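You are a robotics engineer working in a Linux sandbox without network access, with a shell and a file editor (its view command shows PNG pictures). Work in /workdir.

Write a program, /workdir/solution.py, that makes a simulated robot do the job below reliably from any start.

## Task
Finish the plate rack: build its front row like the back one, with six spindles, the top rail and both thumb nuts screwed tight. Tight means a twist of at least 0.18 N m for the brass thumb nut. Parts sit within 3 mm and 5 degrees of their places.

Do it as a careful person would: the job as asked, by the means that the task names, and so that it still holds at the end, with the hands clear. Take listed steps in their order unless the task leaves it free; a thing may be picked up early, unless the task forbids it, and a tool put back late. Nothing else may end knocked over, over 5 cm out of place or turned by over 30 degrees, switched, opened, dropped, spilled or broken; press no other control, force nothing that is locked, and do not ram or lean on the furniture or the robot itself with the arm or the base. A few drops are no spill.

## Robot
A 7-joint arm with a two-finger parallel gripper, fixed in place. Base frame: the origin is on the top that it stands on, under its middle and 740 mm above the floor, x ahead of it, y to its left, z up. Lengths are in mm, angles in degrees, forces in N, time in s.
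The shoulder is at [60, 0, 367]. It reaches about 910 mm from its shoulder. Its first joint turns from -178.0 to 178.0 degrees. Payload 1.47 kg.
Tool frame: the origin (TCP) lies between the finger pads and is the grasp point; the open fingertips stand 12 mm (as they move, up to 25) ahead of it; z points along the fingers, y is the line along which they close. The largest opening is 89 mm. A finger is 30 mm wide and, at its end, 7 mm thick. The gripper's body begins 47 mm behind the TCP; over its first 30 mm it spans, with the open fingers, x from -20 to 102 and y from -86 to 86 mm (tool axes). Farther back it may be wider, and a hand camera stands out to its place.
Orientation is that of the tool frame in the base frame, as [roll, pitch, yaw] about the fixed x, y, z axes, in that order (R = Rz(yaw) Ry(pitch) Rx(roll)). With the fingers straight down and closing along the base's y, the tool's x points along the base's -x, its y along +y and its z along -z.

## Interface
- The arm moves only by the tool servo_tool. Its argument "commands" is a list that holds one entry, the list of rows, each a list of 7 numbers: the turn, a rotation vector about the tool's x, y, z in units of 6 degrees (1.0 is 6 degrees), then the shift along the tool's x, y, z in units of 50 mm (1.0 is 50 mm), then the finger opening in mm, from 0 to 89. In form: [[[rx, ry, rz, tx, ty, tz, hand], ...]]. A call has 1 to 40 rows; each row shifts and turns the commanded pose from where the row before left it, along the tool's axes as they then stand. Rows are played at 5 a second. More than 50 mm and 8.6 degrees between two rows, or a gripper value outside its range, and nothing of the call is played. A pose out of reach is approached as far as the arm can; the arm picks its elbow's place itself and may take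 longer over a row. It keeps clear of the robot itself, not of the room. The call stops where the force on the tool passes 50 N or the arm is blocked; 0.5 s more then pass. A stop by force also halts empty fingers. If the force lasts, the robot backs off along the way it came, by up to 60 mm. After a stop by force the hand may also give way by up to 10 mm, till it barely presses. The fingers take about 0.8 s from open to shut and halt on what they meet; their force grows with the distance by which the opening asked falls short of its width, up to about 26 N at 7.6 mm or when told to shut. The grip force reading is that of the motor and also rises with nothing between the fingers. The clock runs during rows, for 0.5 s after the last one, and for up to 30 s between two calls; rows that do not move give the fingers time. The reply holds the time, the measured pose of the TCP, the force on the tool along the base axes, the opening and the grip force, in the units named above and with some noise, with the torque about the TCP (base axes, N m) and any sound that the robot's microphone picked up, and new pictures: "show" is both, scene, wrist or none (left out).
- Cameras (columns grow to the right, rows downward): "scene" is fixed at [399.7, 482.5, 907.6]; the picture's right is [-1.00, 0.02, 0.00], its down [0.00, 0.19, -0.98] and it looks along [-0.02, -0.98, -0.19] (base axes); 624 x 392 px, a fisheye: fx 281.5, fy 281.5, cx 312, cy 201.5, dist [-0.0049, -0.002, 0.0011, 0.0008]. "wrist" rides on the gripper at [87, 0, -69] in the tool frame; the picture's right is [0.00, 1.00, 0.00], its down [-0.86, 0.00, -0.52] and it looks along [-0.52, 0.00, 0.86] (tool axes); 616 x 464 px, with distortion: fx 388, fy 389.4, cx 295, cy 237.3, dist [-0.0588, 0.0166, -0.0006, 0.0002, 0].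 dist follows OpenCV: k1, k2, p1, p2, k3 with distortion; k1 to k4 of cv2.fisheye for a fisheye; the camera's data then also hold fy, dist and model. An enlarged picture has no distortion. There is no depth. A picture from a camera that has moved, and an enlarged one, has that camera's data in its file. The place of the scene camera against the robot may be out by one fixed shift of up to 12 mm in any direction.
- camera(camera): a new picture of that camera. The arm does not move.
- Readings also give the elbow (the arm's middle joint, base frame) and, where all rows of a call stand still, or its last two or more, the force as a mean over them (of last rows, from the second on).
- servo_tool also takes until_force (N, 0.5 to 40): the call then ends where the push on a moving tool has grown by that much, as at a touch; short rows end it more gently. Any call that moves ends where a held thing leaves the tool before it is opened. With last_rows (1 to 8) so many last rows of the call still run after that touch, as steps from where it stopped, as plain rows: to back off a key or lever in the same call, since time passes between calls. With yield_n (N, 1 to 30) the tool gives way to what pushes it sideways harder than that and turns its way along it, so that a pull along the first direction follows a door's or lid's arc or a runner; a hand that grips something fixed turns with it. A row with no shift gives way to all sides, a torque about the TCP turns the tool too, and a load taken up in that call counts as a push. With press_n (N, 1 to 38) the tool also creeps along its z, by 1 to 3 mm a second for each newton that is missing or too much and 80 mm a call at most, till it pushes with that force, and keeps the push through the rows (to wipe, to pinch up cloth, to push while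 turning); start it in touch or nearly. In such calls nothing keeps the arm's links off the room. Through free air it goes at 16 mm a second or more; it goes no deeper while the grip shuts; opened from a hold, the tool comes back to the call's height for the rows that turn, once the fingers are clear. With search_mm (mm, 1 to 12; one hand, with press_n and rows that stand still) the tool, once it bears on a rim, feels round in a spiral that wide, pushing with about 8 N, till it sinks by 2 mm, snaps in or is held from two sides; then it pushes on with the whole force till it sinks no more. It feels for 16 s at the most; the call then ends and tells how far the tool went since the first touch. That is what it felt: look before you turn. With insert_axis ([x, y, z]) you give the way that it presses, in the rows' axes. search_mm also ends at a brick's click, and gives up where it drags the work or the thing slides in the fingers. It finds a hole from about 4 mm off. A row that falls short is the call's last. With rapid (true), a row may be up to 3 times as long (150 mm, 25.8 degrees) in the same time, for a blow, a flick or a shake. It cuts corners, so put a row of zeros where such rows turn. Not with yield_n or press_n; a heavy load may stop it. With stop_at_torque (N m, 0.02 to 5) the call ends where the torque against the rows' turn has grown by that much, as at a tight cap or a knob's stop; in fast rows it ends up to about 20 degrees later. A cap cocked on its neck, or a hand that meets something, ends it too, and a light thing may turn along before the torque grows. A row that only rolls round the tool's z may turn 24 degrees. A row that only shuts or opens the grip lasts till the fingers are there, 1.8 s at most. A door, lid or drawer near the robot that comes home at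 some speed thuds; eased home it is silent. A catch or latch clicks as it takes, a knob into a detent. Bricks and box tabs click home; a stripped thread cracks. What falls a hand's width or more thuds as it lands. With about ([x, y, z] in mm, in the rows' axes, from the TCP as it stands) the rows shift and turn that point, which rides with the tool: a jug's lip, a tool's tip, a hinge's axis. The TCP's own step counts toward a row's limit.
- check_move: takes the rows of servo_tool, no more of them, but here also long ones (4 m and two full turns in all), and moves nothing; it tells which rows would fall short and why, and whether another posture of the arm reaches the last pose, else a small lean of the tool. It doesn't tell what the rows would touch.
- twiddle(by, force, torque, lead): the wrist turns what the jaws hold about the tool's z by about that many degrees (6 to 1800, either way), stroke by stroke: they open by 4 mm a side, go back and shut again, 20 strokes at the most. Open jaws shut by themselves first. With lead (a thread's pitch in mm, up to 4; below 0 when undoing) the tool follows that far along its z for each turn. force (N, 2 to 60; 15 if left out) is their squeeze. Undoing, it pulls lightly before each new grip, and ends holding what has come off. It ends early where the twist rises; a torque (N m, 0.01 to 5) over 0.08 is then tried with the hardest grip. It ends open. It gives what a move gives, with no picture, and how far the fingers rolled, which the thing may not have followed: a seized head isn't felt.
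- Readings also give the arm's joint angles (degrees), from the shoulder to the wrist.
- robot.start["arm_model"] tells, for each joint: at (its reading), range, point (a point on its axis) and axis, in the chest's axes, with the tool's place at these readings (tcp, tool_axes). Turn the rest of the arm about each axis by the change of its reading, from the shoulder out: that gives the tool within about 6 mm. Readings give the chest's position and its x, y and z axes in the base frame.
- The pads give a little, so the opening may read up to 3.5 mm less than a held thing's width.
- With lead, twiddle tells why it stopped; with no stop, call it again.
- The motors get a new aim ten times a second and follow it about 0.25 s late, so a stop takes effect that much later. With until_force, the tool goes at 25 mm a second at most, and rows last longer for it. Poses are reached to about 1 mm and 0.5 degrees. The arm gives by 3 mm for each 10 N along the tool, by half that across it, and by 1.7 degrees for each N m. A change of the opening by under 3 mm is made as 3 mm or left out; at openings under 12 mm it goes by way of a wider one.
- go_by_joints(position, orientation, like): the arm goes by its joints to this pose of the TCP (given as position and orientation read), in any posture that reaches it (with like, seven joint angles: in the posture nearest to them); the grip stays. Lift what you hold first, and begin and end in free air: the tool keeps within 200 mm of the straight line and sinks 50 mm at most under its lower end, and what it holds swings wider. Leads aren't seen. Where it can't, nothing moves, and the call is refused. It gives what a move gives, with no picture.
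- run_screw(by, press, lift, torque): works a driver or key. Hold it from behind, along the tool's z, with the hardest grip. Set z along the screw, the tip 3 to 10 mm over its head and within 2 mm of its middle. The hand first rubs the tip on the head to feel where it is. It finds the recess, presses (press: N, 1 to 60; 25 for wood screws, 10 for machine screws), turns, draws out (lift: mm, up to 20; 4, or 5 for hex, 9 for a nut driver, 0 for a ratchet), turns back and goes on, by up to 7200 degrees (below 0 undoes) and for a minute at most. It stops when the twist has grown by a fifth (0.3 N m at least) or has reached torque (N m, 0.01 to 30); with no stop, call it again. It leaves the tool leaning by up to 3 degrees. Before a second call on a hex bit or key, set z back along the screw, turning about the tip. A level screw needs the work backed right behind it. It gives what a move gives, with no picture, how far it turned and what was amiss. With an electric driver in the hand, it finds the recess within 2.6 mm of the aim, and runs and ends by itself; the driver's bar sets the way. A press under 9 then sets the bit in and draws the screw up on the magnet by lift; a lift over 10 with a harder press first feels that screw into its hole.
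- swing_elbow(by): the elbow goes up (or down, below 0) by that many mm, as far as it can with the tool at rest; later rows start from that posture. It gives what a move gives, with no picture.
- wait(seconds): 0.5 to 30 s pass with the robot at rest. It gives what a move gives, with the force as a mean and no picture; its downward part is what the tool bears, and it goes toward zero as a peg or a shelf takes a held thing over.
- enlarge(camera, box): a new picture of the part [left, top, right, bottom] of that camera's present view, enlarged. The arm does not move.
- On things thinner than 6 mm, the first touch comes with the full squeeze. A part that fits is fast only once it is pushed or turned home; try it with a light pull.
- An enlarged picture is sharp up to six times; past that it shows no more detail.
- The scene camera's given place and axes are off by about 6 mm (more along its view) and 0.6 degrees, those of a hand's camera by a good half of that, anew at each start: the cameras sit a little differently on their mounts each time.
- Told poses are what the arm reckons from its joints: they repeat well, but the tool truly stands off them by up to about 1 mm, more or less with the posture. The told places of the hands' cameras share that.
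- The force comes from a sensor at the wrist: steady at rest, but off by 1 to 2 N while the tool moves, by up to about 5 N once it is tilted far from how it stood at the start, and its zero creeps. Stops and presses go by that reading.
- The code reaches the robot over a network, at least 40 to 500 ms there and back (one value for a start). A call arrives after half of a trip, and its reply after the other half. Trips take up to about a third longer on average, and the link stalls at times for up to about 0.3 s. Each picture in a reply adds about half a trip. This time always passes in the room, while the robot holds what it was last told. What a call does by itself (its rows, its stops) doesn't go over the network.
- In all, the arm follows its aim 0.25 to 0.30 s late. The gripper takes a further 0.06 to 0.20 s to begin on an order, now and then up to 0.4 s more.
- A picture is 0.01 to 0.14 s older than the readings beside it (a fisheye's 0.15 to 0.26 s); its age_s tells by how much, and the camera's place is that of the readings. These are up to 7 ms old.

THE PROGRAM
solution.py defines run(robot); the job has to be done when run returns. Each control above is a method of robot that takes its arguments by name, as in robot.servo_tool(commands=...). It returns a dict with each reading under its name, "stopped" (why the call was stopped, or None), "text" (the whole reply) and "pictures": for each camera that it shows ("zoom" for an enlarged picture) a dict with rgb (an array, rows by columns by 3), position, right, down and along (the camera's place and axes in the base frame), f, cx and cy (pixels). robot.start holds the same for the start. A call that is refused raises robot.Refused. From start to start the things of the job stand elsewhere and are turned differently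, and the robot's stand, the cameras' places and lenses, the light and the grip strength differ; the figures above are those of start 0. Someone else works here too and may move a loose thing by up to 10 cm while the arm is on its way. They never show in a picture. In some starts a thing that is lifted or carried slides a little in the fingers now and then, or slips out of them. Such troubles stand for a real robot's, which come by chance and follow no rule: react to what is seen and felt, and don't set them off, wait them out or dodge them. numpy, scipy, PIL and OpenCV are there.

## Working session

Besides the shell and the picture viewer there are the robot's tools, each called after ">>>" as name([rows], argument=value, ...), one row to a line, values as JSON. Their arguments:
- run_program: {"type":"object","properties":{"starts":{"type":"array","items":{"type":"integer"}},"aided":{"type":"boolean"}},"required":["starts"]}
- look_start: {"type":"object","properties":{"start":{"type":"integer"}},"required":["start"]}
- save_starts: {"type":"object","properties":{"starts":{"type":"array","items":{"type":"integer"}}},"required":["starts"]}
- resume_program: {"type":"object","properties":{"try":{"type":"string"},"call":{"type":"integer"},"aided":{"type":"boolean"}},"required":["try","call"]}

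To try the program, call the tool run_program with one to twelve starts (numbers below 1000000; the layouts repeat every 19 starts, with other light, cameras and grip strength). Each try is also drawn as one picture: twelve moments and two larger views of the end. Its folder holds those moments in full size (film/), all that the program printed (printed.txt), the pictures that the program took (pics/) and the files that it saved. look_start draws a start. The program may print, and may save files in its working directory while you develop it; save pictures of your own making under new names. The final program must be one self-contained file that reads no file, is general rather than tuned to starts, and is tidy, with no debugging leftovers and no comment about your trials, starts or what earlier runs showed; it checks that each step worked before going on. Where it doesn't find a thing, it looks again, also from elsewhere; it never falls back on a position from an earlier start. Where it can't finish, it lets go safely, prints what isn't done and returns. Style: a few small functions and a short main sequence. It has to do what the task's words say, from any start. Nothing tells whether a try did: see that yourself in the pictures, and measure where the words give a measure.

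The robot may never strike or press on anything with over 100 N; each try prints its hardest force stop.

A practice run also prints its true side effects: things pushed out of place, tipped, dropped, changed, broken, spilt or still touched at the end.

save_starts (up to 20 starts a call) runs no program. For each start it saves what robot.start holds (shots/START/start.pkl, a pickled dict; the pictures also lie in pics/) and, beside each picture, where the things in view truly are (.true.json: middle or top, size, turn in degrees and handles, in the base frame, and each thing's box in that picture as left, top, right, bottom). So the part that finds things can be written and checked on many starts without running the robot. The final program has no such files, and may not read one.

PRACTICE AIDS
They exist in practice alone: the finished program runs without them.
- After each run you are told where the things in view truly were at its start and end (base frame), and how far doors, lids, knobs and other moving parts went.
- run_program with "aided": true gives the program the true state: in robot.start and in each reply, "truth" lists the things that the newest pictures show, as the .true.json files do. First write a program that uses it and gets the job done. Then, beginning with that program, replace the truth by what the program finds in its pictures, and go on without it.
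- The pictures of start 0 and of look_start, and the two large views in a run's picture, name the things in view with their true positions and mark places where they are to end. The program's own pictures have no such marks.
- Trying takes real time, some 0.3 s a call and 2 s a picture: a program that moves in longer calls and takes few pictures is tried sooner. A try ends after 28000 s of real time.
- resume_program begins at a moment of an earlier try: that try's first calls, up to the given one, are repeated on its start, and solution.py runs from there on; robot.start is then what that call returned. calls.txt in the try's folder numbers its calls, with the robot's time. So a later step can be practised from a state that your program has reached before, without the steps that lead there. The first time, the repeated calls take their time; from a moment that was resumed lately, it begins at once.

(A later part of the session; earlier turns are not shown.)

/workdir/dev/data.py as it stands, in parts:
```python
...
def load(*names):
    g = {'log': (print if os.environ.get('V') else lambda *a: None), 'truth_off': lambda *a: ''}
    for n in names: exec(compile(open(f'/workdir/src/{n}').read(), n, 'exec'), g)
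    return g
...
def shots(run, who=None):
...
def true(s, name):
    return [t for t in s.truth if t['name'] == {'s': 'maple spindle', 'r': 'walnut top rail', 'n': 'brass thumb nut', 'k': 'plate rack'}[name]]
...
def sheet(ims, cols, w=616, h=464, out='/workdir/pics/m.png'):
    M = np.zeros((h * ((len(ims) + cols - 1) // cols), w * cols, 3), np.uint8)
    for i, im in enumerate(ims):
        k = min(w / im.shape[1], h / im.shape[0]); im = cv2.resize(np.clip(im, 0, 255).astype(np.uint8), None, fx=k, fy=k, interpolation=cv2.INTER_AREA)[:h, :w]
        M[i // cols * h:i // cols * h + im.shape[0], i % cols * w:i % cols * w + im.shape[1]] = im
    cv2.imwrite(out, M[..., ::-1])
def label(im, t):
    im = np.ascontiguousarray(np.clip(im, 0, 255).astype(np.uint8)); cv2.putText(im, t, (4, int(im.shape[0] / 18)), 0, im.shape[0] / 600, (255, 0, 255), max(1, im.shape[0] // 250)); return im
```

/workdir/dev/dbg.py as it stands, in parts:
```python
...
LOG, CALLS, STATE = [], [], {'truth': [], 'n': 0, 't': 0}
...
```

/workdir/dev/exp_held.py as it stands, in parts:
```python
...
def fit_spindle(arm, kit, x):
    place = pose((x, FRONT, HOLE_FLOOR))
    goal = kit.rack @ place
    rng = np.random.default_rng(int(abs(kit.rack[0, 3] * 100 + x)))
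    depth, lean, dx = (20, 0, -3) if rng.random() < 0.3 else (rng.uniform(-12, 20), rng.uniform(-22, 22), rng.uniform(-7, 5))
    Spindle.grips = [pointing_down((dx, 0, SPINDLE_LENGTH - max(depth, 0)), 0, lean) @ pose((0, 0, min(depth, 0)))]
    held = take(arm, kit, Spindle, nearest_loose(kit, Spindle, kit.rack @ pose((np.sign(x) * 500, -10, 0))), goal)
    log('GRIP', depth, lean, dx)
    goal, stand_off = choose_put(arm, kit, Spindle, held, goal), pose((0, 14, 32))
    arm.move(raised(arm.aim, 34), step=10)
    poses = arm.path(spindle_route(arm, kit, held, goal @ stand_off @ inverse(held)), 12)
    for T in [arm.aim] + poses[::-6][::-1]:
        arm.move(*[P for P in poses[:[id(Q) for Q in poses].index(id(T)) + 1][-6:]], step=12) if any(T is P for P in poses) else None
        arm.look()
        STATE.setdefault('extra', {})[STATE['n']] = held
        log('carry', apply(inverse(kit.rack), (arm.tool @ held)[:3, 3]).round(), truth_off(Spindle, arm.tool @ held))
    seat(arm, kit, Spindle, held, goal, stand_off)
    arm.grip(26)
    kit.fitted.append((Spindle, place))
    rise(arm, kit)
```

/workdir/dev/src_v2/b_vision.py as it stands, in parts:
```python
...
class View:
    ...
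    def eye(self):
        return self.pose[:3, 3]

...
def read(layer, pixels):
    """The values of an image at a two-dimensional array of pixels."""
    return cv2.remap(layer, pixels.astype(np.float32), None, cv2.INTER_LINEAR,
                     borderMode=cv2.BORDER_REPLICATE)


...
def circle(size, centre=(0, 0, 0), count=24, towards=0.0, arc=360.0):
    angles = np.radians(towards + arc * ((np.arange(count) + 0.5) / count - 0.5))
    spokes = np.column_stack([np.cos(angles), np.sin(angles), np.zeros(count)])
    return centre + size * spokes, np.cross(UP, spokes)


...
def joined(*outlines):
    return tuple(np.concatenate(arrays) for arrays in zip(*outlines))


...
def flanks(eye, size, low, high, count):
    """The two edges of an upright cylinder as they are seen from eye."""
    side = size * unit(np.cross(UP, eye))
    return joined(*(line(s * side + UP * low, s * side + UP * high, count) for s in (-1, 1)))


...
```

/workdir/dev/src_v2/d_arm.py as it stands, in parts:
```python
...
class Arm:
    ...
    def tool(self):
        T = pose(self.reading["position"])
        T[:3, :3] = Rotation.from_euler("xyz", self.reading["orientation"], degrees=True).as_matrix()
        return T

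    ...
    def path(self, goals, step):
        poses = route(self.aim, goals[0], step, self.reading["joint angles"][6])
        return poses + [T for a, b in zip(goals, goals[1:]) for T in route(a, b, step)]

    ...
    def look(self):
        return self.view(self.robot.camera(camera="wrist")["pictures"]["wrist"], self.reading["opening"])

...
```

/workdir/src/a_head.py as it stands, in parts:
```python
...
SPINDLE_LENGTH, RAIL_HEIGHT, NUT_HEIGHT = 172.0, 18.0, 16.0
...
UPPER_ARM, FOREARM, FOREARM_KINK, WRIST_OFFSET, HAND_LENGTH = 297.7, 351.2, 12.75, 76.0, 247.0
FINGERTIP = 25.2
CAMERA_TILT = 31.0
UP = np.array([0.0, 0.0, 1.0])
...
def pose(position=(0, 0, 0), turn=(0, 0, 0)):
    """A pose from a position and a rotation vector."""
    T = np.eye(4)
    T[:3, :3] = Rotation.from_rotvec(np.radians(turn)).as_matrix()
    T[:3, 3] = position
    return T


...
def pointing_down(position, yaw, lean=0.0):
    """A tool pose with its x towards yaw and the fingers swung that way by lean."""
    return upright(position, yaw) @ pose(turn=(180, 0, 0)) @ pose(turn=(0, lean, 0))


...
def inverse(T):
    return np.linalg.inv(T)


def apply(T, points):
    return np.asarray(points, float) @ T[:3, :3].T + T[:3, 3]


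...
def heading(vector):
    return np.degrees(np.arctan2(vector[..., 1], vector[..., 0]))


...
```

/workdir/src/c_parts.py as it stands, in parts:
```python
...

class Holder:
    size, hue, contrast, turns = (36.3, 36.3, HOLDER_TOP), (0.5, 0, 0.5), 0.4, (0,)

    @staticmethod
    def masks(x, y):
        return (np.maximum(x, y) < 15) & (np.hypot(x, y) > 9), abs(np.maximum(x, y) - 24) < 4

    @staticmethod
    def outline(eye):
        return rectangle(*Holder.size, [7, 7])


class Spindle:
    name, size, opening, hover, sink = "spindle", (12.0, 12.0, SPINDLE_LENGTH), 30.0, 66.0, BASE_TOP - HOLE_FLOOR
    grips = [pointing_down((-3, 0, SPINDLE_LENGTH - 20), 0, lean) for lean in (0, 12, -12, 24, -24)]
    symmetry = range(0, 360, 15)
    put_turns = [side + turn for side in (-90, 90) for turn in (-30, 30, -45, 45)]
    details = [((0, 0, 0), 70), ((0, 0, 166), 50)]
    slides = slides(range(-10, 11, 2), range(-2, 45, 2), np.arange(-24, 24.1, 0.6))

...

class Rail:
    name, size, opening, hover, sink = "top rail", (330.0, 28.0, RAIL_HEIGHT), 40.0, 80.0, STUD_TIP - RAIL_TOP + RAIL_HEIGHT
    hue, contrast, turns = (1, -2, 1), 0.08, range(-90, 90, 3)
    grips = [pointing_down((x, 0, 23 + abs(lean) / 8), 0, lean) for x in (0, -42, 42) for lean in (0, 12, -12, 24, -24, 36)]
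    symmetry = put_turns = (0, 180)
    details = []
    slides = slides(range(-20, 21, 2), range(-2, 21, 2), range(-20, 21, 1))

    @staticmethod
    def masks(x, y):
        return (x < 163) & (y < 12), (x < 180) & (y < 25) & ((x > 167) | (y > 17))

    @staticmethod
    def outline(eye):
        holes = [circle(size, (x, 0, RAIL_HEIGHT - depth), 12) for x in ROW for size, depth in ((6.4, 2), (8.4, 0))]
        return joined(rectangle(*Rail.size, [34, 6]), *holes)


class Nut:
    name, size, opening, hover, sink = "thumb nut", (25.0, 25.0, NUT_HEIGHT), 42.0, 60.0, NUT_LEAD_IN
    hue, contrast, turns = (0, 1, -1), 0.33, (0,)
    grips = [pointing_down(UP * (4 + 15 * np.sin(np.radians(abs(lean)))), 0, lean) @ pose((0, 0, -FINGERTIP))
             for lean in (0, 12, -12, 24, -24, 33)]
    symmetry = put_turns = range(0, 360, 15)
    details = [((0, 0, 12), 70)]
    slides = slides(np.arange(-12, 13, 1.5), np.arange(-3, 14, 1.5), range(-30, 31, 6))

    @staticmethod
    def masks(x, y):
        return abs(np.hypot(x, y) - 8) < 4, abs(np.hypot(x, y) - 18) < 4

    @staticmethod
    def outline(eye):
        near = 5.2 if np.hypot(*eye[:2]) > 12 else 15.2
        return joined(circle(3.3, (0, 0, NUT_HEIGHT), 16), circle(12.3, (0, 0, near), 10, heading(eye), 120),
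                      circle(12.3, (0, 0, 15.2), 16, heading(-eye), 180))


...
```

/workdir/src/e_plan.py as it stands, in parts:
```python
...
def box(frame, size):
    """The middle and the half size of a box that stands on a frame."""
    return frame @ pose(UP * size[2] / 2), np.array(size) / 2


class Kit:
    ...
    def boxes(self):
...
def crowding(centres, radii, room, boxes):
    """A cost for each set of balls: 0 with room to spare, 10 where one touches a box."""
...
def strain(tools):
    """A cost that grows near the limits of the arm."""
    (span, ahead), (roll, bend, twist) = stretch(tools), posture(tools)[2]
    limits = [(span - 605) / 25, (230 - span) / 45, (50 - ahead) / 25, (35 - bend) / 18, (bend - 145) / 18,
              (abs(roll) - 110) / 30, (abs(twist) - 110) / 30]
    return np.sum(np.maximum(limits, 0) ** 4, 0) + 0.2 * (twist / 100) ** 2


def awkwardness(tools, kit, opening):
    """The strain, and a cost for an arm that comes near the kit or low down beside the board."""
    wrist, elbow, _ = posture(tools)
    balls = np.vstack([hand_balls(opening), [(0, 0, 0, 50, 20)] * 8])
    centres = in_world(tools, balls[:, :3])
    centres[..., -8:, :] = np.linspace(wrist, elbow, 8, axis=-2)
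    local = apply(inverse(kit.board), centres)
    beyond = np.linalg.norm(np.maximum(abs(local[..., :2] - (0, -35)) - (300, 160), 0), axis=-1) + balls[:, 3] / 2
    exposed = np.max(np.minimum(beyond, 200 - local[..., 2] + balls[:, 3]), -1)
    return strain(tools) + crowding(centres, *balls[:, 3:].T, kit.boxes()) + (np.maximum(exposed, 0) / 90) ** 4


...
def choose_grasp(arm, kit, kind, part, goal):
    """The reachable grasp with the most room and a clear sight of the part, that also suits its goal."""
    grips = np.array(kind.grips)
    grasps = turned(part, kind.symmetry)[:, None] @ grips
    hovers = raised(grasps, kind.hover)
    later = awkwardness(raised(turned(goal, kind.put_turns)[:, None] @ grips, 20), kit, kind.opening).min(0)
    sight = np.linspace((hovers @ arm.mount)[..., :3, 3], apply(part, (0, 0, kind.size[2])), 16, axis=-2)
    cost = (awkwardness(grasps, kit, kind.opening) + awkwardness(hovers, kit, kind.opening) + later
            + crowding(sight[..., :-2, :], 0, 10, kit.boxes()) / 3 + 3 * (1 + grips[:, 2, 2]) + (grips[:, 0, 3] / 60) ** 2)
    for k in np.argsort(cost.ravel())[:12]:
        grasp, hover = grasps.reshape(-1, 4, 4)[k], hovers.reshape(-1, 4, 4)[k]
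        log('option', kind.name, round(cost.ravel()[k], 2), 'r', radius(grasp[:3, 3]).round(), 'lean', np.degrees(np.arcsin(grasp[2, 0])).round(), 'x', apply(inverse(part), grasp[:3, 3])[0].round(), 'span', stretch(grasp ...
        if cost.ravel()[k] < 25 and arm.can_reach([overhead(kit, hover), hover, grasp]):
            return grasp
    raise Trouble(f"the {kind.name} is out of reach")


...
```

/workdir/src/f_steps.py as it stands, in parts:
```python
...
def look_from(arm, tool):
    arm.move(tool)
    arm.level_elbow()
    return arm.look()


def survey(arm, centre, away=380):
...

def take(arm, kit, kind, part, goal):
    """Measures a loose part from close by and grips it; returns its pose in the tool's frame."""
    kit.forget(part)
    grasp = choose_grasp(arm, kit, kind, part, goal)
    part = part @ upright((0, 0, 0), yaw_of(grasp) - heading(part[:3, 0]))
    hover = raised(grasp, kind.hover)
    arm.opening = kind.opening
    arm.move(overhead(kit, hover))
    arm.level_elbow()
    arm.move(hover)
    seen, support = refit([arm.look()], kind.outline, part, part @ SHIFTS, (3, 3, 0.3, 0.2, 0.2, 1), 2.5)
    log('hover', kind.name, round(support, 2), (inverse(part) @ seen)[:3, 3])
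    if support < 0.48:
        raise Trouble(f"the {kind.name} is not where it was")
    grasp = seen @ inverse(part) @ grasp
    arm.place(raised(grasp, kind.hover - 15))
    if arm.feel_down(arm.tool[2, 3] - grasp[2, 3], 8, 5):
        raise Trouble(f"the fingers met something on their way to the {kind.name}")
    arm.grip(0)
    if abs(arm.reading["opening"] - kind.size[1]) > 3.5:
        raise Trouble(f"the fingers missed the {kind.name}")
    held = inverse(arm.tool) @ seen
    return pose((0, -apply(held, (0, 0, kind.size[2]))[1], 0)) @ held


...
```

View /workdir/pics/m.png

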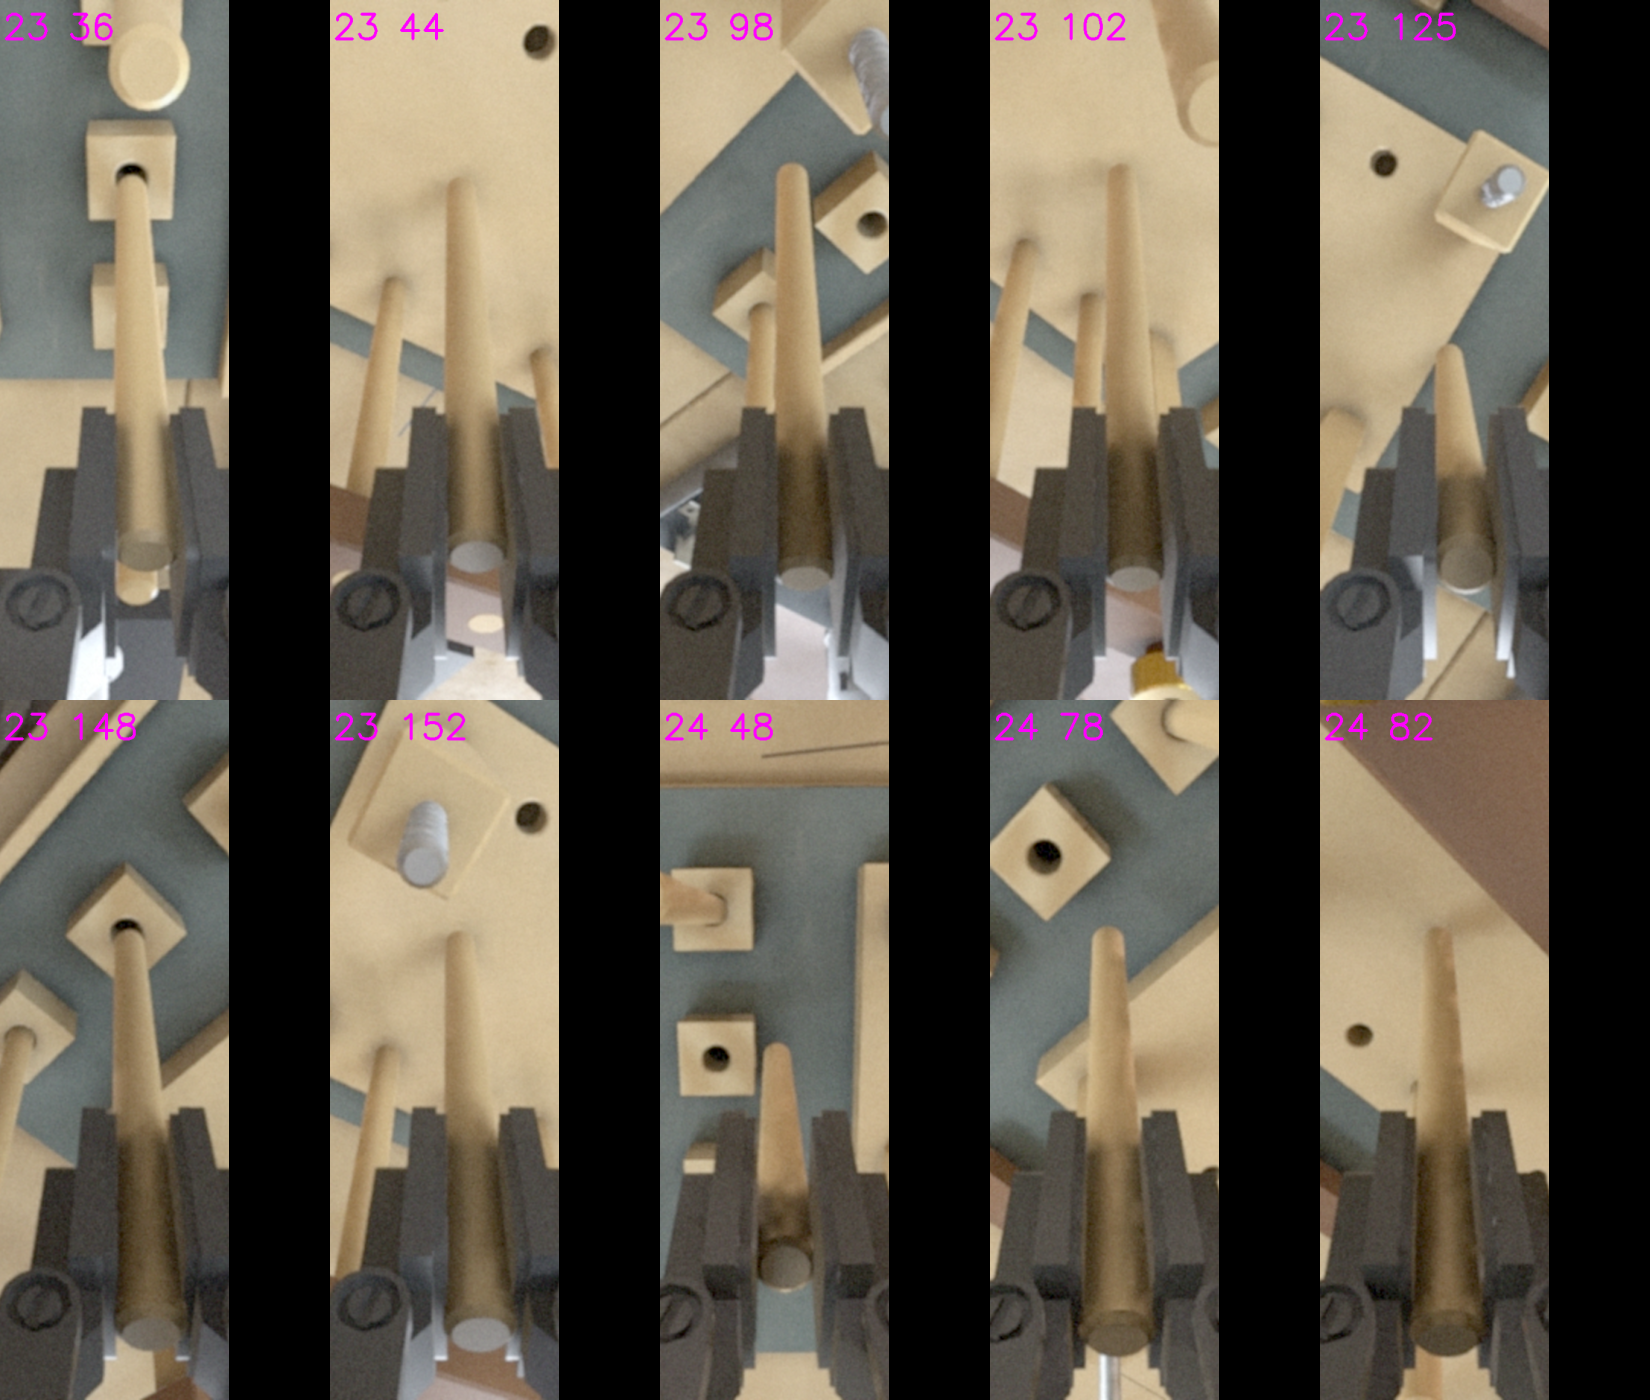

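```bash
cd /workdir && python - <<'E'
p='src/c_parts.py'; s=open(p).read()
s=s.replace('''class Holder:''','''def pinch(x, low, lean, roll=0):
    """A tool pose on a part, with the lowest corner of the fingertips at the height low."""
    corner = 15 * abs(np.sin(np.radians(lean))) + 26 * abs(np.sin(np.radians(roll)))
    return (pose((x, 0, 9), (roll, 0, 0)) @ pointing_down(UP * (low + corner - 9), 0, lean)
            @ pose((0, 0, -FINGERTIP)))


class Holder:''')
s=s.replace('''    grips = [pointing_down((x, 0, 23 + abs(lean) / 8), 0, lean) for x in (0, -42, 42) for lean in (0, 12, -12, 24, -24, 36)]''',
'''    grips = [pinch(x, -7, lean, roll) for x in (0, -42, 42) for lean in (0, 12, -12, 24, -24, 36)
             for roll in (0, 5, -5, 10, -10)]''')
s=s.replace('''    grips = [pointing_down(UP * (4 + 15 * np.sin(np.radians(abs(lean)))), 0, lean) @ pose((0, 0, -FINGERTIP))
             for lean in (0, 12, -12, 24, -24, 33)]''','''    grips = [pinch(0, 2, lean) for lean in (0, 12, -12, 24, -24, 33)]''')
s=s.replace('RAIL_HEIGHT), 40.0, 80.0','RAIL_HEIGHT), 38.0, 80.0')
open(p,'w').write(s)
p='src/a_head.py'; s=open(p).read()
s=s.replace("FINGERTIP = 25.2\n","PLINTH = (0.0, 47.0, 0.0), (260.0, 315.0, 100.0)\nFINGERTIP = 25.2\n"); open(p,'w').write(s)
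p='src/e_plan.py'; s=open(p).read()
s=s.replace('''    return strain(tools) + crowding(centres, *balls[:, 3:].T, kit.boxes()) + (np.maximum(exposed, 0) / 90) ** 4''',
'''    plinth = crowding(centres, balls[:, 3], 20, [box(pose(PLINTH[0]), PLINTH[1])]) / 5
    return strain(tools) + crowding(centres, *balls[:, 3:].T, kit.boxes()) + plinth + (np.maximum(exposed, 0) / 90) ** 4''')
s=s.replace("+ 3 * (1 + grips[:, 2, 2]) + (grips[:, 0, 3] / 60) ** 2)","+ 3 * (1 + grips[:, 2, 2]) + (grips[:, 0, 3] / 40) ** 2\n            + 8 * abs(grips[:, 2, 1]))")
s=s.replace("[:12]:\n        grasp, hover","[:30]:\n        grasp, hover")
s=s.replace("'lean', np.degrees(np.arcsin(grasp[2, 0])).round(),","'lean', np.degrees(np.arcsin(grasp[2, 0])).round(), 'roll', np.degrees(np.arcsin(grasp[2, 1])).round(),")
open(p,'w').write(s)
p='src/f_steps.py'; s=open(p).read()
s=s.replace('''    held = inverse(arm.tool) @ seen
    return pose((0, -apply(held, (0, 0, kind.size[2]))[1], 0)) @ held
''','''    return between_pads(inverse(arm.tool) @ seen, kind)
''')
s=s.replace('''def take(arm''','''def between_pads(held, kind):
    """The pose that a part takes as the pads centre it and square it up."""
    pinched = np.array([0, 0, kind.size[2] - 9])
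    squared = pose(apply(held, pinched) * (1, 0, 1), np.degrees(np.cross(held[:3, 1], (0, np.sign(held[1, 1]), 0))))
    return squared @ pose(-held[:3, 3]) @ held @ pose(-pinched)


def take(arm''')
open(p,'w').write(s)
p='dev/exp_held.py'; s=open(p).read()
s=s.replace("    Spindle.grips = [pointing_down((dx, 0, SPINDLE_LENGTH - max(depth, 0)), 0, lean) @ pose((0, 0, min(depth, 0)))]\n",
"    Spindle.grips = [pointing_down((dx, 0, SPINDLE_LENGTH - max(depth, 0)), 0, l) @ pose((0, 0, min(depth, 0))) for l in (lean, -lean, 24)]\n")
s=s.replace('''        arm.look()
        STATE.setdefault('extra', {})[STATE['n']] = held
''','''        arm.robot.enlarge(camera='wrist', box=[215, 260, 385, 464])
        STATE.setdefault('extra', {})[STATE['n']] = held
        arm.robot.enlarge(camera='wrist', box=[255, 50, 345, 290])
''').replace('poses[::-6]','poses[::-9]').replace('[-6:]','[-9:]')
open(p,'w').write(s)
E
grep -n "lean = np\|kind.hover - 15\|part = part @" src/f_steps.py; dev/build.sh dev/exp_held.py
```

```text
113:    part = part @ upright((0, 0, 0), yaw_of(grasp) - heading(part[:3, 0]))
124:    arm.place(raised(grasp, kind.hover - 15))
1200 solution.py
```

>>> run_program(starts=[26,28,29,30], aided=true)

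```text
start 26: the program ran to its end; ended at 216 s after 180 calls; force stops 0; side effects: plate spindle3 is still touched; picture: runs/022_start26/film.png
truly, at the start (base frame, mm): plate rack middle [360.0, 366.0, 111.0], turned -87.0 degrees; maple spindle middle [273.0, 601.0, 100.0], turned -87.0 degrees; maple spindle middle [342.0, 605.0, 100.0], turned -87.0 degrees; maple spindle middle [412.0, 609.0, 100.0], turned -87.0 degrees; maple spindle middle [297.0, 122.0, 100.0], turned -87.0 degrees; maple spindle middle [367.0, 126.0, 100.0], turned -87.0 degrees; maple spindle middle [437.0, 129.0, 100.0], turned -87.0 degrees; walnut top rail middle [205.0, 358.0, 33.0], turned -87.0 degrees; brass thumb nut middle [198.0, 598.0, 22.0], turned -87.0 degrees; brass thumb nut middle [222.0, 118.0, 22.0], turned -87.0 degrees; plate rack kit board middle [325.0, 364.0, 19.0], turned -87.0 degrees
truly, at the end (base frame, mm): plate rack middle [360.0, 366.0, 111.0], turned -87.0 degrees; maple spindle middle [296.0, 426.0, 104.0], turned -118.0 degrees; maple spindle middle [299.0, 384.0, 104.0], turned -102.0 degrees; maple spindle middle [301.0, 481.0, 136.0], turned -118.0 degrees; maple spindle middle [437.0, 129.0, 100.0], turned -87.0 degrees; walnut top rail middle [205.0, 358.0, 33.0], turned -87.0 degrees; brass thumb nut middle [222.0, 118.0, 22.0], turned -87.0 degrees; plate rack kit board middle [325.0, 364.0, 19.0], turned -87.0 degrees; cup hinge middle [520.0, 735.0, 22.0], turned -94.0 degrees; cup hinge middle [570.0, 733.0, 22.0], turned -88.0 degrees; cup hinge middle [517.0, 808.0, 22.0], turned -92.0 degrees
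<run_path>.Trouble: the spindle does not go into its place
end 180 215.5

start 28: the program ran to its end; ended at 414 s after 267 calls; force stops 0; side effects: none; picture: runs/022_start28/film.png
truly, at the start (base frame, mm): plate rack middle [430.0, -377.0, 111.0], turned -177.0 degrees; maple spindle middle [666.0, -291.0, 100.0], turned -177.0 degrees; maple spindle middle [670.0, -361.0, 100.0], turned -177.0 degrees; maple spindle middle [673.0, -431.0, 100.0], turned -177.0 degrees; maple spindle middle [187.0, -313.0, 100.0], turned -177.0 degrees; maple spindle middle [190.0, -383.0, 100.0], turned -177.0 degrees; maple spindle middle [193.0, -452.0, 100.0], turned -177.0 degrees; walnut top rail middle [423.0, -222.0, 33.0], turned -177.0 degrees; brass thumb nut middle [660.0, -202.0, 22.0], turned 35.0 degrees; brass thumb nut middle [183.0, -238.0, 22.0], turned -177.0 degrees; plate rack kit board middle [428.0, -342.0, 19.0], turned -177.0 degrees
truly, at the end (base frame, mm): plate rack middle [430.0, -377.0, 111.0], turned -177.0 degrees; maple spindle middle [490.0, -314.0, 104.0], turned 93.0 degrees; maple spindle middle [449.0, -316.0, 104.0], turned 122.0 degrees; maple spindle middle [532.0, -312.0, 104.0], turned 168.0 degrees; maple spindle middle [365.0, -320.0, 104.0], turned -162.0 degrees; maple spindle middle [407.0, -318.0, 104.0], turned -145.0 degrees; maple spindle middle [323.0, -322.0, 104.0], turned -147.0 degrees; walnut top rail middle [428.0, -317.0, 183.0], turned -177.0 degrees; brass thumb nut middle [659.0, -202.0, 22.0], turned 34.0 degrees; brass thumb nut middle [183.0, -238.0, 22.0], turned -177.0 degrees
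<run_path>.Trouble: the arm was stopped: stopped in row 7: the held thing left the tool; the commanded pose is now the measured one
end 267 413.4

start 29: the program ran to its end; ended at 714 s after 327 calls; force stops 0; side effects: none; picture: runs/022_start29/film.png
truly, at the start (base frame, mm): plate rack middle [338.0, 428.0, 111.0], turned -87.0 degrees; maple spindle middle [251.0, 664.0, 100.0], turned -87.0 degrees; maple spindle middle [321.0, 667.0, 100.0], turned -87.0 degrees; maple spindle middle [391.0, 670.0, 100.0], turned -87.0 degrees; maple spindle middle [274.0, 184.0, 100.0], turned -87.0 degrees; maple spindle middle [344.0, 188.0, 100.0], turned -87.0 degrees; maple spindle middle [414.0, 191.0, 100.0], turned -87.0 degrees; walnut top rail middle [183.0, 420.0, 33.0], turned -87.0 degrees; brass thumb nut middle [186.0, 665.0, 22.0], turned -60.0 degrees; brass thumb nut middle [200.0, 181.0, 22.0], turned -87.0 degrees; plate rack kit board middle [303.0, 426.0, 19.0], turned -87.0 degrees
truly, at the end (base frame, mm): plate rack middle [337.0, 427.0, 111.0], turned -87.0 degrees; maple spindle middle [274.0, 487.0, 104.0], turned -118.0 degrees; maple spindle middle [276.0, 445.0, 104.0], turned -41.0 degrees; maple spindle middle [272.0, 529.0, 104.0], turned -117.0 degrees; maple spindle middle [280.0, 361.0, 104.0], turned -86.0 degrees; maple spindle middle [278.0, 403.0, 104.0], turned -73.0 degrees; maple spindle middle [282.0, 319.0, 104.0], turned -76.0 degrees; walnut top rail middle [277.0, 425.0, 183.0], turned -87.0 degrees; brass thumb nut middle [270.0, 571.0, 200.0], turned -90.0 degrees; brass thumb nut middle [285.0, 277.0, 200.0], turned -75.0 degrees; plate rack kit board middle [303.0, 426.0, 19.0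], turned -87.0 degrees
end 327 714.2

start 30: the program ran to its end; ended at 407 s after 297 calls; force stops 0; side effects: plate nut1 is still touched; picture: runs/022_start30/film.png
truly, at the start (base frame, mm): plate rack middle [427.0, -369.0, 111.0], turned 178.0 degrees; maple spindle middle [664.0, -275.0, 100.0], turned -178.0 degrees; maple spindle middle [667.0, -345.0, 100.0], turned -178.0 degrees; maple spindle middle [669.0, -415.0, 100.0], turned -178.0 degrees; maple spindle middle [184.0, -291.0, 100.0], turned -178.0 degrees; maple spindle middle [187.0, -361.0, 100.0], turned -178.0 degrees; maple spindle middle [189.0, -431.0, 100.0], turned -178.0 degrees; walnut top rail middle [422.0, -203.0, 33.0], turned -178.0 degrees; brass thumb nut middle [662.0, -200.0, 22.0], turned -178.0 degrees; brass thumb nut middle [182.0, -216.0, 22.0], turned -178.0 degrees
truly, at the end (base frame, mm): plate rack middle [427.0, -369.0, 111.0], turned 178.0 degrees; maple spindle middle [534.0, -311.0, 104.0], turned 164.0 degrees; maple spindle middle [492.0, -310.0, 104.0], turned 118.0 degrees; maple spindle middle [450.0, -309.0, 104.0], turned 164.0 degrees; maple spindle middle [366.0, -307.0, 104.0], turned -150.0 degrees; maple spindle middle [408.0, -308.0, 104.0], turned -152.0 degrees; maple spindle middle [324.0, -305.0, 104.0], turned -170.0 degrees; walnut top rail middle [429.0, -309.0, 183.0], turned 178.0 degrees; brass thumb nut middle [574.0, -312.0, 234.0], turned 179.0 degrees; plate rack kit board middle [426.0, -323.0, 19.0], turned -178.0 degrees; cup hinge middle [785.0, -570.0, 22.0], turned 175.0 degrees; cup hinge middle [783.0, -620.0, 22.0], turned -178.0 degrees; cup hinge middle [858.0, -567.0, 22.0], turned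 178.0 degrees
<run_path>.Trouble: the thumb nut does not go into its place
end 297 406.8
```

```bash
cd /workdir && for s in 26 28 29 30; do echo == $s; grep -v "^  \|level\|carry\|GRIP" runs/022_start$s/log.txt | cut -c1-150 | sed 's/spindle/sp/' | awk '!/option/ || prev !~ /option/ {print} {prev=$0}' | tail -52; done | cut -c1-135
```

```text
== 26
[16 27s] calib [11, 11, 11, 11, 11] 0.12 [-1.8 -1.2 -2.3] [-0.1  0.2 -0.2]
[31 48s] stock 6 [('spi', -240.0, 65.0, -0.0), ('spi', -240.0, -75.0, -0.0), ('spi', -240.0, -5.0, -0.0), ('thu', -240.0, -150.0, -0.0)
[31 48s] option sp 0.01 r 667.0 lean 4.0 roll -0.0 x -0.0 span 575.0 [-0. 52.  2.]
[35 54s] hover sp 0.61 [-2.2 -0.1 -0. ]
[54 72s] held sp 0.76 [ 2.3  0.1 -0.5] [ 0.  -0.7 -0. ] true-seen [0.8 0.8 0.4] tilt 1
[58 81s] lowered sp -0.5 [0.2, -0.2, 0.5]
[60 84s] option sp 0.04 r 635.0 lean -8.0 roll 0.0 x 2.0 span 599.0 [-1. 72. -7.]
[65 88s] hover sp 0.6 [-0.3 -0.4  0. ]
[85 107s] held sp 0.86 [ 0.  -0.6 -0.5] [-0.1 -0.4 -0. ] true-seen [1.3 1.6 0.5] tilt 0
[89 116s] lowered sp -0.8 [0.2, 0.0, 0.7]
[91 119s] option sp 0.81 r 701.0 lean 24.0 roll -0.0 x -0.0 span 580.0 [-29.  47.  81.]
[95 123s] hover sp 0.63 [-0.7 -0.2  0. ]
[116 142s] held sp 0.86 [ 0.9 -0.3  0.2] [-0.  -0.3  0. ] true-seen [ 0.6 -0.1 -0.2] tilt 0
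[121 151s] lowered sp 8.1 [0.2, 0.0, 0.0]
[125 153s] held sp 0.84 [ 1.1 -0.2 -0. ] [-0.1 -0.5 -0. ] true-seen [ 0.7  0.2 -0.1] tilt 1
[127 158s] lowered sp 8.3 [-0.4, -0.9, 0.7]
[131 160s] held sp 0.82 [-0.2 -0.6  0. ] [-0.2  0.1  0. ] true-seen [ 0.8 -0.2 -0.6] tilt 0
[136 168s] lowered sp 15.7 [-0.2, 0.1, 0.6]
[140 170s] held sp 0.83 [-0.4 -0.1  0. ] [-0.   0.2 -0. ] true-seen [1.2 0.3 0.1] tilt 0
[145 177s] lowered sp 17.9 [0.2, 0.1, 0.7]
[149 179s] held sp 0.83 [-0.2  0.3  0.2] [ 0.1  0.1 -0. ] true-seen [ 1.2 -0.  -0.4] tilt 0
[154 186s] lowered sp 16.3 [-0.2, -0.3, 0.1]
[158 188s] held sp 0.87 [-0.1 -0.4  0. ] [-0.1  0.  -0. ] true-seen [ 1.3  0.4 -0.3] tilt 0
[161 195s] lowered sp 7.7 [-0.4, -1.0, 1.9]
[165 197s] held sp 0.85 [-0.8  1.2  0.1] [ 0.5  0.4 -0. ] true-seen [ 0.6  0.5 -0.5] tilt 1
[170 204s] lowered sp 18.5 [0.1, -0.3, 0.7]
[174 206s] held sp 0.79 [-0.1 -0.7  0. ] [-0.3  0.   0. ] true-seen [ 0.6 -0.  -0.2] tilt 0
[179 214s] lowered sp 18.3 [0.2, -0.1, 0.7]
[180 216s] EXC  recent call last):
<run_path>.Trouble: the sp does not go into its place

== 28
[16 30s] calib [11, 11, 11, 11, 11] 0.13 [ 2.2 -1.6  5. ] [-0.2  0.   0.1]
[29 53s] stock 6 [('spi', -240.0, 66.0, -0.0), ('spi', -240.0, -4.0, -0.0), ('spi', -240.0, -74.0, -0.0), ('thu', -238.0, -164.0, -0.0)
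[29 53s] option sp 0.61 r 706.0 lean 24.0 roll -0.0 x 2.0 span 550.0 [-24.  29.  47.]
[34 62s] hover sp 0.72 [-1.5  0.   0.1]
[56 86s] held sp 0.9 [ 1.4 -0.2  0.7] [-0.  -0.6 -0. ] true-seen [-0.5 -0.5  0.3] tilt 0
[61 100s] lowered sp 0.1 [0.6, 0.1, 1.1]
[63 103s] option sp 0.4 r 678.0 lean 18.0 roll -0.0 x -4.0 span 528.0 [-1. 28.  3.]
[68 110s] hover sp 0.73 [-2.1  0.4  0. ]
[89 134s] held sp 0.87 [ 2.5 -0.4  0.2] [-0.1 -1.  -0. ] true-seen [-0.2 -0.1  1.3] tilt 1
[91 143s] lowered sp -0.4 [0.6, -0.6, 1.1]
[93 146s] option sp 0.37 r 753.0 lean 19.0 roll -0.0 x -2.0 span 601.0 [-4. 39. 11.]
[97 152s] hover sp 0.78 [-2.4  0.3  0.1]
[118 175s] held sp 0.9 [ 1.6 -0.5 -0.2] [-0.1 -0.8  0. ] true-seen [-0.4 -0.8  0.6] tilt 0
[123 189s] lowered sp -0.6 [0.2, -0.1, 1.4]
[125 193s] option sp 0.07 r 405.0 lean -12.0 roll -0.0 x 0.0 span 393.0 [ 0. 56.  1.]
[130 199s] hover sp 0.68 [-1.5  0.4  0. ]
[151 224s] held sp 0.83 [ 1.1 -0.3 -1.4] [-0.  -0.6  0. ] true-seen [1.1 0.1 0.3] tilt 0
[154 235s] lowered sp -0.3 [0.4, -0.4, 0.2]
[156 238s] option sp 0.09 r 341.0 lean -14.0 roll -0.0 x -1.0 span 336.0 [ 1. 54.  3.]
[161 244s] hover sp 0.63 [-1.5  0.9  0. ]
[182 270s] held sp 0.85 [ 0.6 -1.1 -0.1] [-0.3 -0.3  0. ] true-seen [ 0.3 -0.2 -0. ] tilt 0
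[187 283s] lowered sp 0.0 [0.2, -0.4, 0.7]
[189 286s] option sp 0.14 r 467.0 lean -16.0 roll -0.0 x 2.0 span 469.0 [-0. 64. -1.]
[194 292s] hover sp 0.65 [-1.5  0.6  0. ]
[214 315s] held sp 0.88 [ 0.4 -1.1 -0.7] [-0.3 -1.  -0. ] true-seen [ 1.4 -0.4  0.8] tilt 0
[219 328s] lowered sp -0.8 [0.4, -0.3, 0.2]
[223 334s] recheck marks 5
[223 334s] recheck 5 0.05 [0.1 0.  0. ] [0.  0.  0.1]
[223 334s] option top rail 0.17 r 430.0 lean -12.0 roll 0.0 x -5.0 span 406.0 [-12.  33. -21.]
[227 341s] hover top rail 0.83 [0.1 0.5 0.4]
[236 359s] held top rail 0.73 [ 0.2 -0.1  0.6] [-0.  -0.  -0.1] true-seen [ 0.8 -0.2  0.5] tilt 0
[241 373s] lowered top rail 0.0 [-1.2, 0.4, 0.2]
[245 380s] recheck marks 5
[245 380s] recheck 5 0.02 [-0.2  0.1  0. ] [ 0.  0. -0.]
[245 380s] option thumb nut 0.14 r 638.0 lean -12.0 roll -0.0 x -3.0 span 610.0 [ 7. 63. 29.]
[249 386s] hover thumb nut 0.92 [-0.5  0.1  0.1]
[256 399s]   ! servo_tool ['play', 'move', 'put_on_top'] stopped in row 7: the held thing left the tool; the commanded pose is now the 
[256 399s] EXC @ pose((x, FRONT, STUD_TIP - NUT_LEAD_IN)))
<run_path>.Trouble: the arm was stopped: stopped in row 7: the held thing left the tool; the commanded pose is now the measured one

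[256 399s] at [-240.6 -160.7   89.8] [('rail', [-1.0, -60.0, 169.0], 0, 0), ('nut', [-237.0, -164.0, 8.0], -149, 0), ('nut', [240.0, -1
[258 400s] then [('rail', [-1.0, -60.0, 169.0], 0, 0), ('nut', [-237.0, -164.0, 8.0], -149, 0), ('nut', [240.0, -151.0, 8.0], 0, 0)]
[260 403s] then [('rail', [-1.0, -60.0, 169.0], 0, 0), ('nut', [-237.0, -164.0, 8.0], -149, 0), ('nut', [240.0, -151.0, 8.0], 0, 0)]
[267 413s] AFTER [('rail', [-1.0, -60.0, 169.0], 0, 0), ('nut', [-237.0, -164.0, 8.0], -149, 0), ('nut', [240.0, -151.0, 8.0], 0, 0)]
== 29
[63 83s] option sp 0.26 r 694.0 lean 2.0 roll 0.0 x -4.0 span 613.0 [ 0. 63. -4.]
[67 88s] hover sp 0.67 [-4.2 -0.7 -0. ]
[88 107s] held sp 0.68 [ 2.  -0.6 -2.3] [-0. -1. -0.] true-seen [1.9 3.2 2.4] tilt 0
[92 114s] lowered sp 15.6 [0.0, 0.4, 1.0]
[96 115s] held sp 0.8 [ 0.6  0.1 -0.6] [ 0.1 -0.4  0. ] true-seen [1.7 3.1 3.3] tilt 1
[101 126s] lowered sp -3.0 [0.0, 0.0, 1.4]
[103 129s] option sp 0.47 r 751.0 lean 24.0 roll -0.0 x -3.0 span 582.0 [-1. 29.  2.]
[107 133s] hover sp 0.74 [-1.3 -0.4  0. ]
[128 151s] held sp 0.67 [ 1.  -0.5 -0.3] [-0.  -0.5  0. ] true-seen [0.2 0.8 0.8] tilt 0
[133 162s] lowered sp -0.4 [0.3, -0.2, 1.4]
[135 164s] option sp 0.03 r 340.0 lean -8.0 roll -0.0 x 0.0 span 310.0 [ 0. 48.  0.]
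[140 170s] hover sp 0.62 [-0.7 -0.   0. ]
[161 190s] held sp 0.83 [ 0.1 -0.4 -1. ] [ 0.1 -0.7 -0. ] true-seen [1.1 1.4 1.9] tilt 0
[163 197s] lowered sp -1.1 [0.0, 0.4, 0.9]
[165 200s] option sp 0.16 r 287.0 lean -18.0 roll 0.0 x -3.0 span 298.0 [-2. 55. -4.]
[169 204s] hover sp 0.61 [-0.8  0.3  0.1]
[191 222s] held sp 0.83 [ 0.4 -0.2 -1. ] [ 0.1 -1.7 -0. ] true-seen [1.8 2.9 1.4] tilt 0
[196 232s] lowered sp -0.5 [-0.3, -0.5, 1.1]
[198 235s] option sp 0.08 r 396.0 lean -10.0 roll -0.0 x 3.0 span 371.0 [-1. 49. -3.]
[203 239s] hover sp 0.58 [-0.8  0.1  0. ]
[223 257s] held sp 0.8 [ 0.1 -0.3 -1.3] [ 0.1 -1.4  0. ] true-seen [2.1 2.4 1.5] tilt 0
[228 265s] lowered sp 14.1 [0.4, 0.2, 0.1]
[232 267s] held sp 0.74 [-2.7 -0.1 -0.6] [-0.   0.4 -0. ] true-seen [2.6 3.3 2. ] tilt 2
[237 277s] lowered sp 0.2 [0.4, -0.5, 0.7]
[241 282s] recheck marks 6
[241 282s] recheck 6 0.04 [ 0.1  0.1 -0. ] [ 0.  0. -0.]
[241 282s] option top rail 0.11 r 442.0 lean -12.0 roll 0.0 x -5.0 span 422.0 [ -6.  36. -12.]
[245 287s] hover top rail 0.78 [-0.2 -0.2  0.2]
[251 299s] held top rail 0.72 [ 0.4 -0.2  0.2] [ 0.   0.1 -0.1] true-seen [0.1 0.6 0.1] tilt 0
[255 310s] lowered top rail -0.4 [-0.3, -0.8, 0.9]
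[259 316s] recheck marks 6
[259 316s] recheck 6 0.04 [ 0.  -0.1 -0. ] [ 0.  0. -0.]
[259 316s] option thumb nut 0.12 r 676.0 lean -0.0 roll -0.0 x 0.0 span 606.0 [ 0. 50. 16.]
[263 321s] hover thumb nut 0.93 [ 0.5 -0.4  0.1]
[271 333s] held thumb nut 0.97 [ 0.9 -0.1  1.1] [-0.   0.8  0. ] true-seen [-0.7 -0.4 -1.2] tilt 0
[276 341s] lowered thumb nut 1.2 [0.3, 0.8, 1.1]
[283 412s]   ! twiddle ['screw_down', 'fit_nut']  {'fingers rolled': '1080.0'} [270.0, 571.2, 223.5] 38.4 
[284 473s]   ! twiddle ['screw_down', 'fit_nut']  {'fingers rolled': '890.0'} [269.7, 570.9, 222.4] 38.4 
[285 506s]   ! twiddle ['screw_down', 'fit_nut'] the twist at the wrist rose to the torque asked for {'fingers rolled': '193.0'} [269.6
[290 510s] nut check 0.92 [-0.5 -0.   3.3]
[292 512s] recheck marks 6
[292 512s] recheck 6 0.04 [ 0.2 -0.4 -0. ] [0.  0.  0.2]
[292 512s] option thumb nut 0.35 r 234.0 lean -24.0 roll 0.0 x 0.0 span 259.0 [32. 29.  8.]
[296 519s] hover thumb nut 0.92 [0.  0.5 0.1]
[306 534s] held thumb nut 0.95 [-0.  -0.   0.5] [-0.   1.2  0. ] true-seen [ 0.   0.2 -0.8] tilt 0
[311 541s] lowered thumb nut 0.6 [0.1, 0.3, 1.0]
[318 613s]   ! twiddle ['screw_down', 'fit_nut']  {'fingers rolled': '1070.0'} [285.3, 277.4, 223.6] 38.8 
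[319 674s]   ! twiddle ['screw_down', 'fit_nut']  {'fingers rolled': '900.0'} [284.1, 276.6, 220.0] 39.1 
[320 708s]   ! twiddle ['screw_down', 'fit_nut'] the twist at the wrist rose to the torque asked for {'fingers rolled': '206.0'} [284.5
[324 711s] nut check 0.85 [-0.2 -0.5  2.9]
[327 714s] recheck marks 6
[327 714s] recheck 6 0.05 [ 0.3 -0.5 -0. ] [ 0.  0. -0.]
== 30
[33 55s] hover sp 0.64 [-2.   0.1 -0. ]
[54 77s] held sp 0.79 [ 2.2 -0.3 -1.4] [-0.1 -0.9  0. ] true-seen [ 1.5 -0.8  0.2] tilt 0
[58 88s] lowered sp -1.5 [-0.5, -0.3, 0.9]
[60 91s] option sp 0.62 r 694.0 lean 24.0 roll 0.0 x 1.0 span 539.0 [-25.  29.  51.]
[64 94s] hover sp 0.69 [-0.5  0.6  0. ]
[83 113s] held sp 0.83 [ 1.  -0.2 -0.1] [-0.1 -0.5 -0. ] true-seen [ 1.   0.  -0.8] tilt 0
[86 122s] lowered sp -0.2 [0.4, 0.7, 0.1]
[88 125s] option sp 0.01 r 659.0 lean 0.0 roll -0.0 x 3.0 span 585.0 [ 0. 58.  3.]
[92 131s] hover sp 0.65 [-1.4  0.5 -0.1]
[113 152s] held sp 0.75 [ 2.4 -0.2 -1. ] [-0. -1.  0.] true-seen [ 0.9 -0.4 -0.5] tilt 1
[115 160s] lowered sp -0.9 [-0.1, 0.0, 0.6]
[117 164s] option sp 0.1 r 387.0 lean -13.0 roll -0.0 x -1.0 span 377.0 [ 1. 54.  1.]
[122 169s] hover sp 0.59 [0.9 0.4 0. ]
[140 188s] held sp 0.85 [ 0.  -0.4 -0.9] [-0.1 -0.7 -0. ] true-seen [ 1.1 -0.2  0.1] tilt 0
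[142 196s] lowered sp -1.1 [0.4, 0.3, 0.4]
[144 199s] option sp 0.19 r 309.0 lean -19.0 roll -0.0 x 2.0 span 323.0 [ 2. 56.  4.]
[149 204s] hover sp 0.59 [0.6 0.5 0. ]
[170 225s] held sp 0.8 [ 0.5  0.2 -0.7] [ 0.2 -1.2  0. ] true-seen [ 0.8 -0.7 -0.9] tilt 0
[174 236s] lowered sp -0.7 [1.0, 0.4, 0.0]
[176 239s] option sp 0.02 r 447.0 lean -0.0 roll -0.0 x 1.0 span 374.0 [  0.  36. -16.]
[181 244s] hover sp 0.58 [-2.4 -0.3 -0.1]
[202 265s] held sp 0.73 [ 3.8 -0.3  0.5] [-0.1 -1.4 -0. ] true-seen [ 0.4 -0.5 -3.5] tilt 1
[205 273s] lowered sp 2.3 [0.4, -0.4, 0.4]
[209 279s] recheck marks 6
[209 279s] recheck 6 0.06 [-0.  -0.5 -0. ] [ 0.  0. -0.]
[209 279s] option top rail 0.13 r 418.0 lean -12.0 roll 0.0 x -5.0 span 395.0 [-11.  32. -19.]
[213 285s] hover top rail 0.82 [ 1.2 -0.6 -0.2]
[219 297s] held top rail 0.74 [-0.1  0.1  0.2] [-0.   0.1  0.2] true-seen [-0.1 -0.2 -0.7] tilt 0
[224 310s] lowered top rail -0.4 [0.3, 0.7, -0.1]
[228 317s] recheck marks 6
[228 317s] recheck 6 0.05 [ 0.3  0.1 -0. ] [ 0.  0. -0.]
[228 317s] option thumb nut 0.11 r 632.0 lean -0.0 roll -0.0 x -0.0 span 561.0 [ 0. 42. 10.]
[232 322s] hover thumb nut 0.91 [1.6 0.5 0.1]
[242 338s] held thumb nut 0.95 [ 0.8 -0.2  1. ] [ 0.   0.8 -0. ] true-seen [-0.9  0.7 -2.2] tilt 0
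[247 346s] lowered thumb nut 8.0 [0.3, -0.1, -0.4]
[250 347s] held thumb nut 0.95 [0.1 0.1 0.1] [ 0.   0.4 -0. ] true-seen [-1.4  1.2 -2.3] tilt 1
[255 356s] lowered thumb nut 5.5 [3.0, -1.1, -1.7]
[258 358s] held thumb nut 0.95 [-0.2 -0.1 -0.1] [ 0.   0.2 -0. ] true-seen [-0.6  1.  -2.1] tilt 1
[263 366s] lowered thumb nut 7.0 [-0.6, 0.6, -0.1]
[266 367s] held thumb nut 0.94 [-0.1 -0.   0.1] [ 0.   0.3 -0. ] true-seen [-0.5  0.6 -2.2] tilt 1
[270 374s] lowered thumb nut 8.2 [-0.2, 0.3, 0.5]
[273 376s] held thumb nut 0.92 [-0.1 -0.   0.1] [-0.   0.2  0. ] true-seen [-0.3  1.  -2.6] tilt 2
[276 381s] lowered thumb nut 5.5 [0.3, -2.5, -1.7]
[279 383s] held thumb nut 0.94 [ 0.   0.2 -0.3] [-0.   0.1  0. ] true-seen [-0.7  0.3 -1.8] tilt 1
[284 391s] lowered thumb nut 6.8 [1.2, 0.7, 0.1]
[287 393s] held thumb nut 0.93 [-0.1 -0.1  0.1] [-0.   0.1  0. ] true-seen [-0.7  0.9 -2.8] tilt 2
[290 398s] lowered thumb nut 8.2 [-0.3, 0.2, 0.6]
[293 400s] held thumb nut 0.91 [-0.1 -0.1 -0.1] [ 0.   0.1 -0. ] true-seen [-0.2  0.9 -2. ] tilt 2
[296 405s] lowered thumb nut 8.0 [0.1, 0.3, 0.6]
[297 407s] EXC   ~~~~~~~^^^^^^^^^^^^^
<run_path>.Trouble: the thumb nut does not go into its place
```

```bash
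cd /workdir && python - <<'E'
p='src/c_parts.py'; s=open(p).read()
old=s[s.index("    @staticmethod\n    def outline(eye):\n        outlines = [flanks"):s.index("class Rail")]
new='''    @staticmethod
    def end(eye, z=SPINDLE_LENGTH):
        """The edges of a chamfered end that can be seen from eye."""
        outward = 1 if z else -1
        facing = (eye[2] - z) * outward / (np.hypot(*eye[:2]) + 1)
        arc = 2 * np.degrees(np.arccos(np.clip(-0.64 * facing, -1, 1)))
        face = circle(4.4, (0, 0, z), 20, heading(eye), 360 if facing > 0.15 else arc)
        shoulder = circle(6.0, (0, 0, z - 2.5 * outward), 16, heading(eye), max(arc, 160))
        return joined(face, shoulder) if arc > 60 else shoulder

    @staticmethod
    def outline(eye):
        return joined(flanks(eye, 6.0, 4, SPINDLE_LENGTH - 4, 20), Spindle.end(eye), Spindle.end(eye, 0))


'''
s=s.replace(old,new); open(p,'w').write(s)
E
cat > dev/t20.py <<'E'
import sys; sys.path.insert(0,'dev')
from data import *
def cases(pat='runs/022*'):
    for run in sorted(glob.glob(pat)):
        D=pickle.load(open(run+'/calls.pkl','rb')); ex=D['extra'] or {}; S={s.n:s for s in shots(run)}
        for n in ex:
            s=S[n]; T=s.tool@ex[n]; c=apply(T,UP*86); ts=true(s,'s')+true(S[n+1],'s')
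            if not ts: continue
            t=min(ts,key=lambda t:np.linalg.norm(t['centre']-c))
            if np.linalg.norm(t['centre']-c)>60: continue
            yield s,S[n+1],pose(t['centre']-c)@T
if __name__=='__main__':
    C=list(cases()); print(len(C), C[0][0].load().rgb.shape, C[0][1].load().rgb.shape)
    ims=[]
    for a,b,T in C[::7][:12]:
        ims+=[label(np.hstack([cv2.resize(255*(v.rgb/255)**.7,None,fx=400/v.rgb.shape[0],fy=400/v.rgb.shape[0]) for v in (a.load(),b.load())]),f'{a.run[-2:]} {a.n}')]
    sheet(ims,4,w=490,h=400)
E
rm -f pics/m.png; python dev/t20.py
```

```text
88 (462, 616, 3) (462, 616, 3)
```

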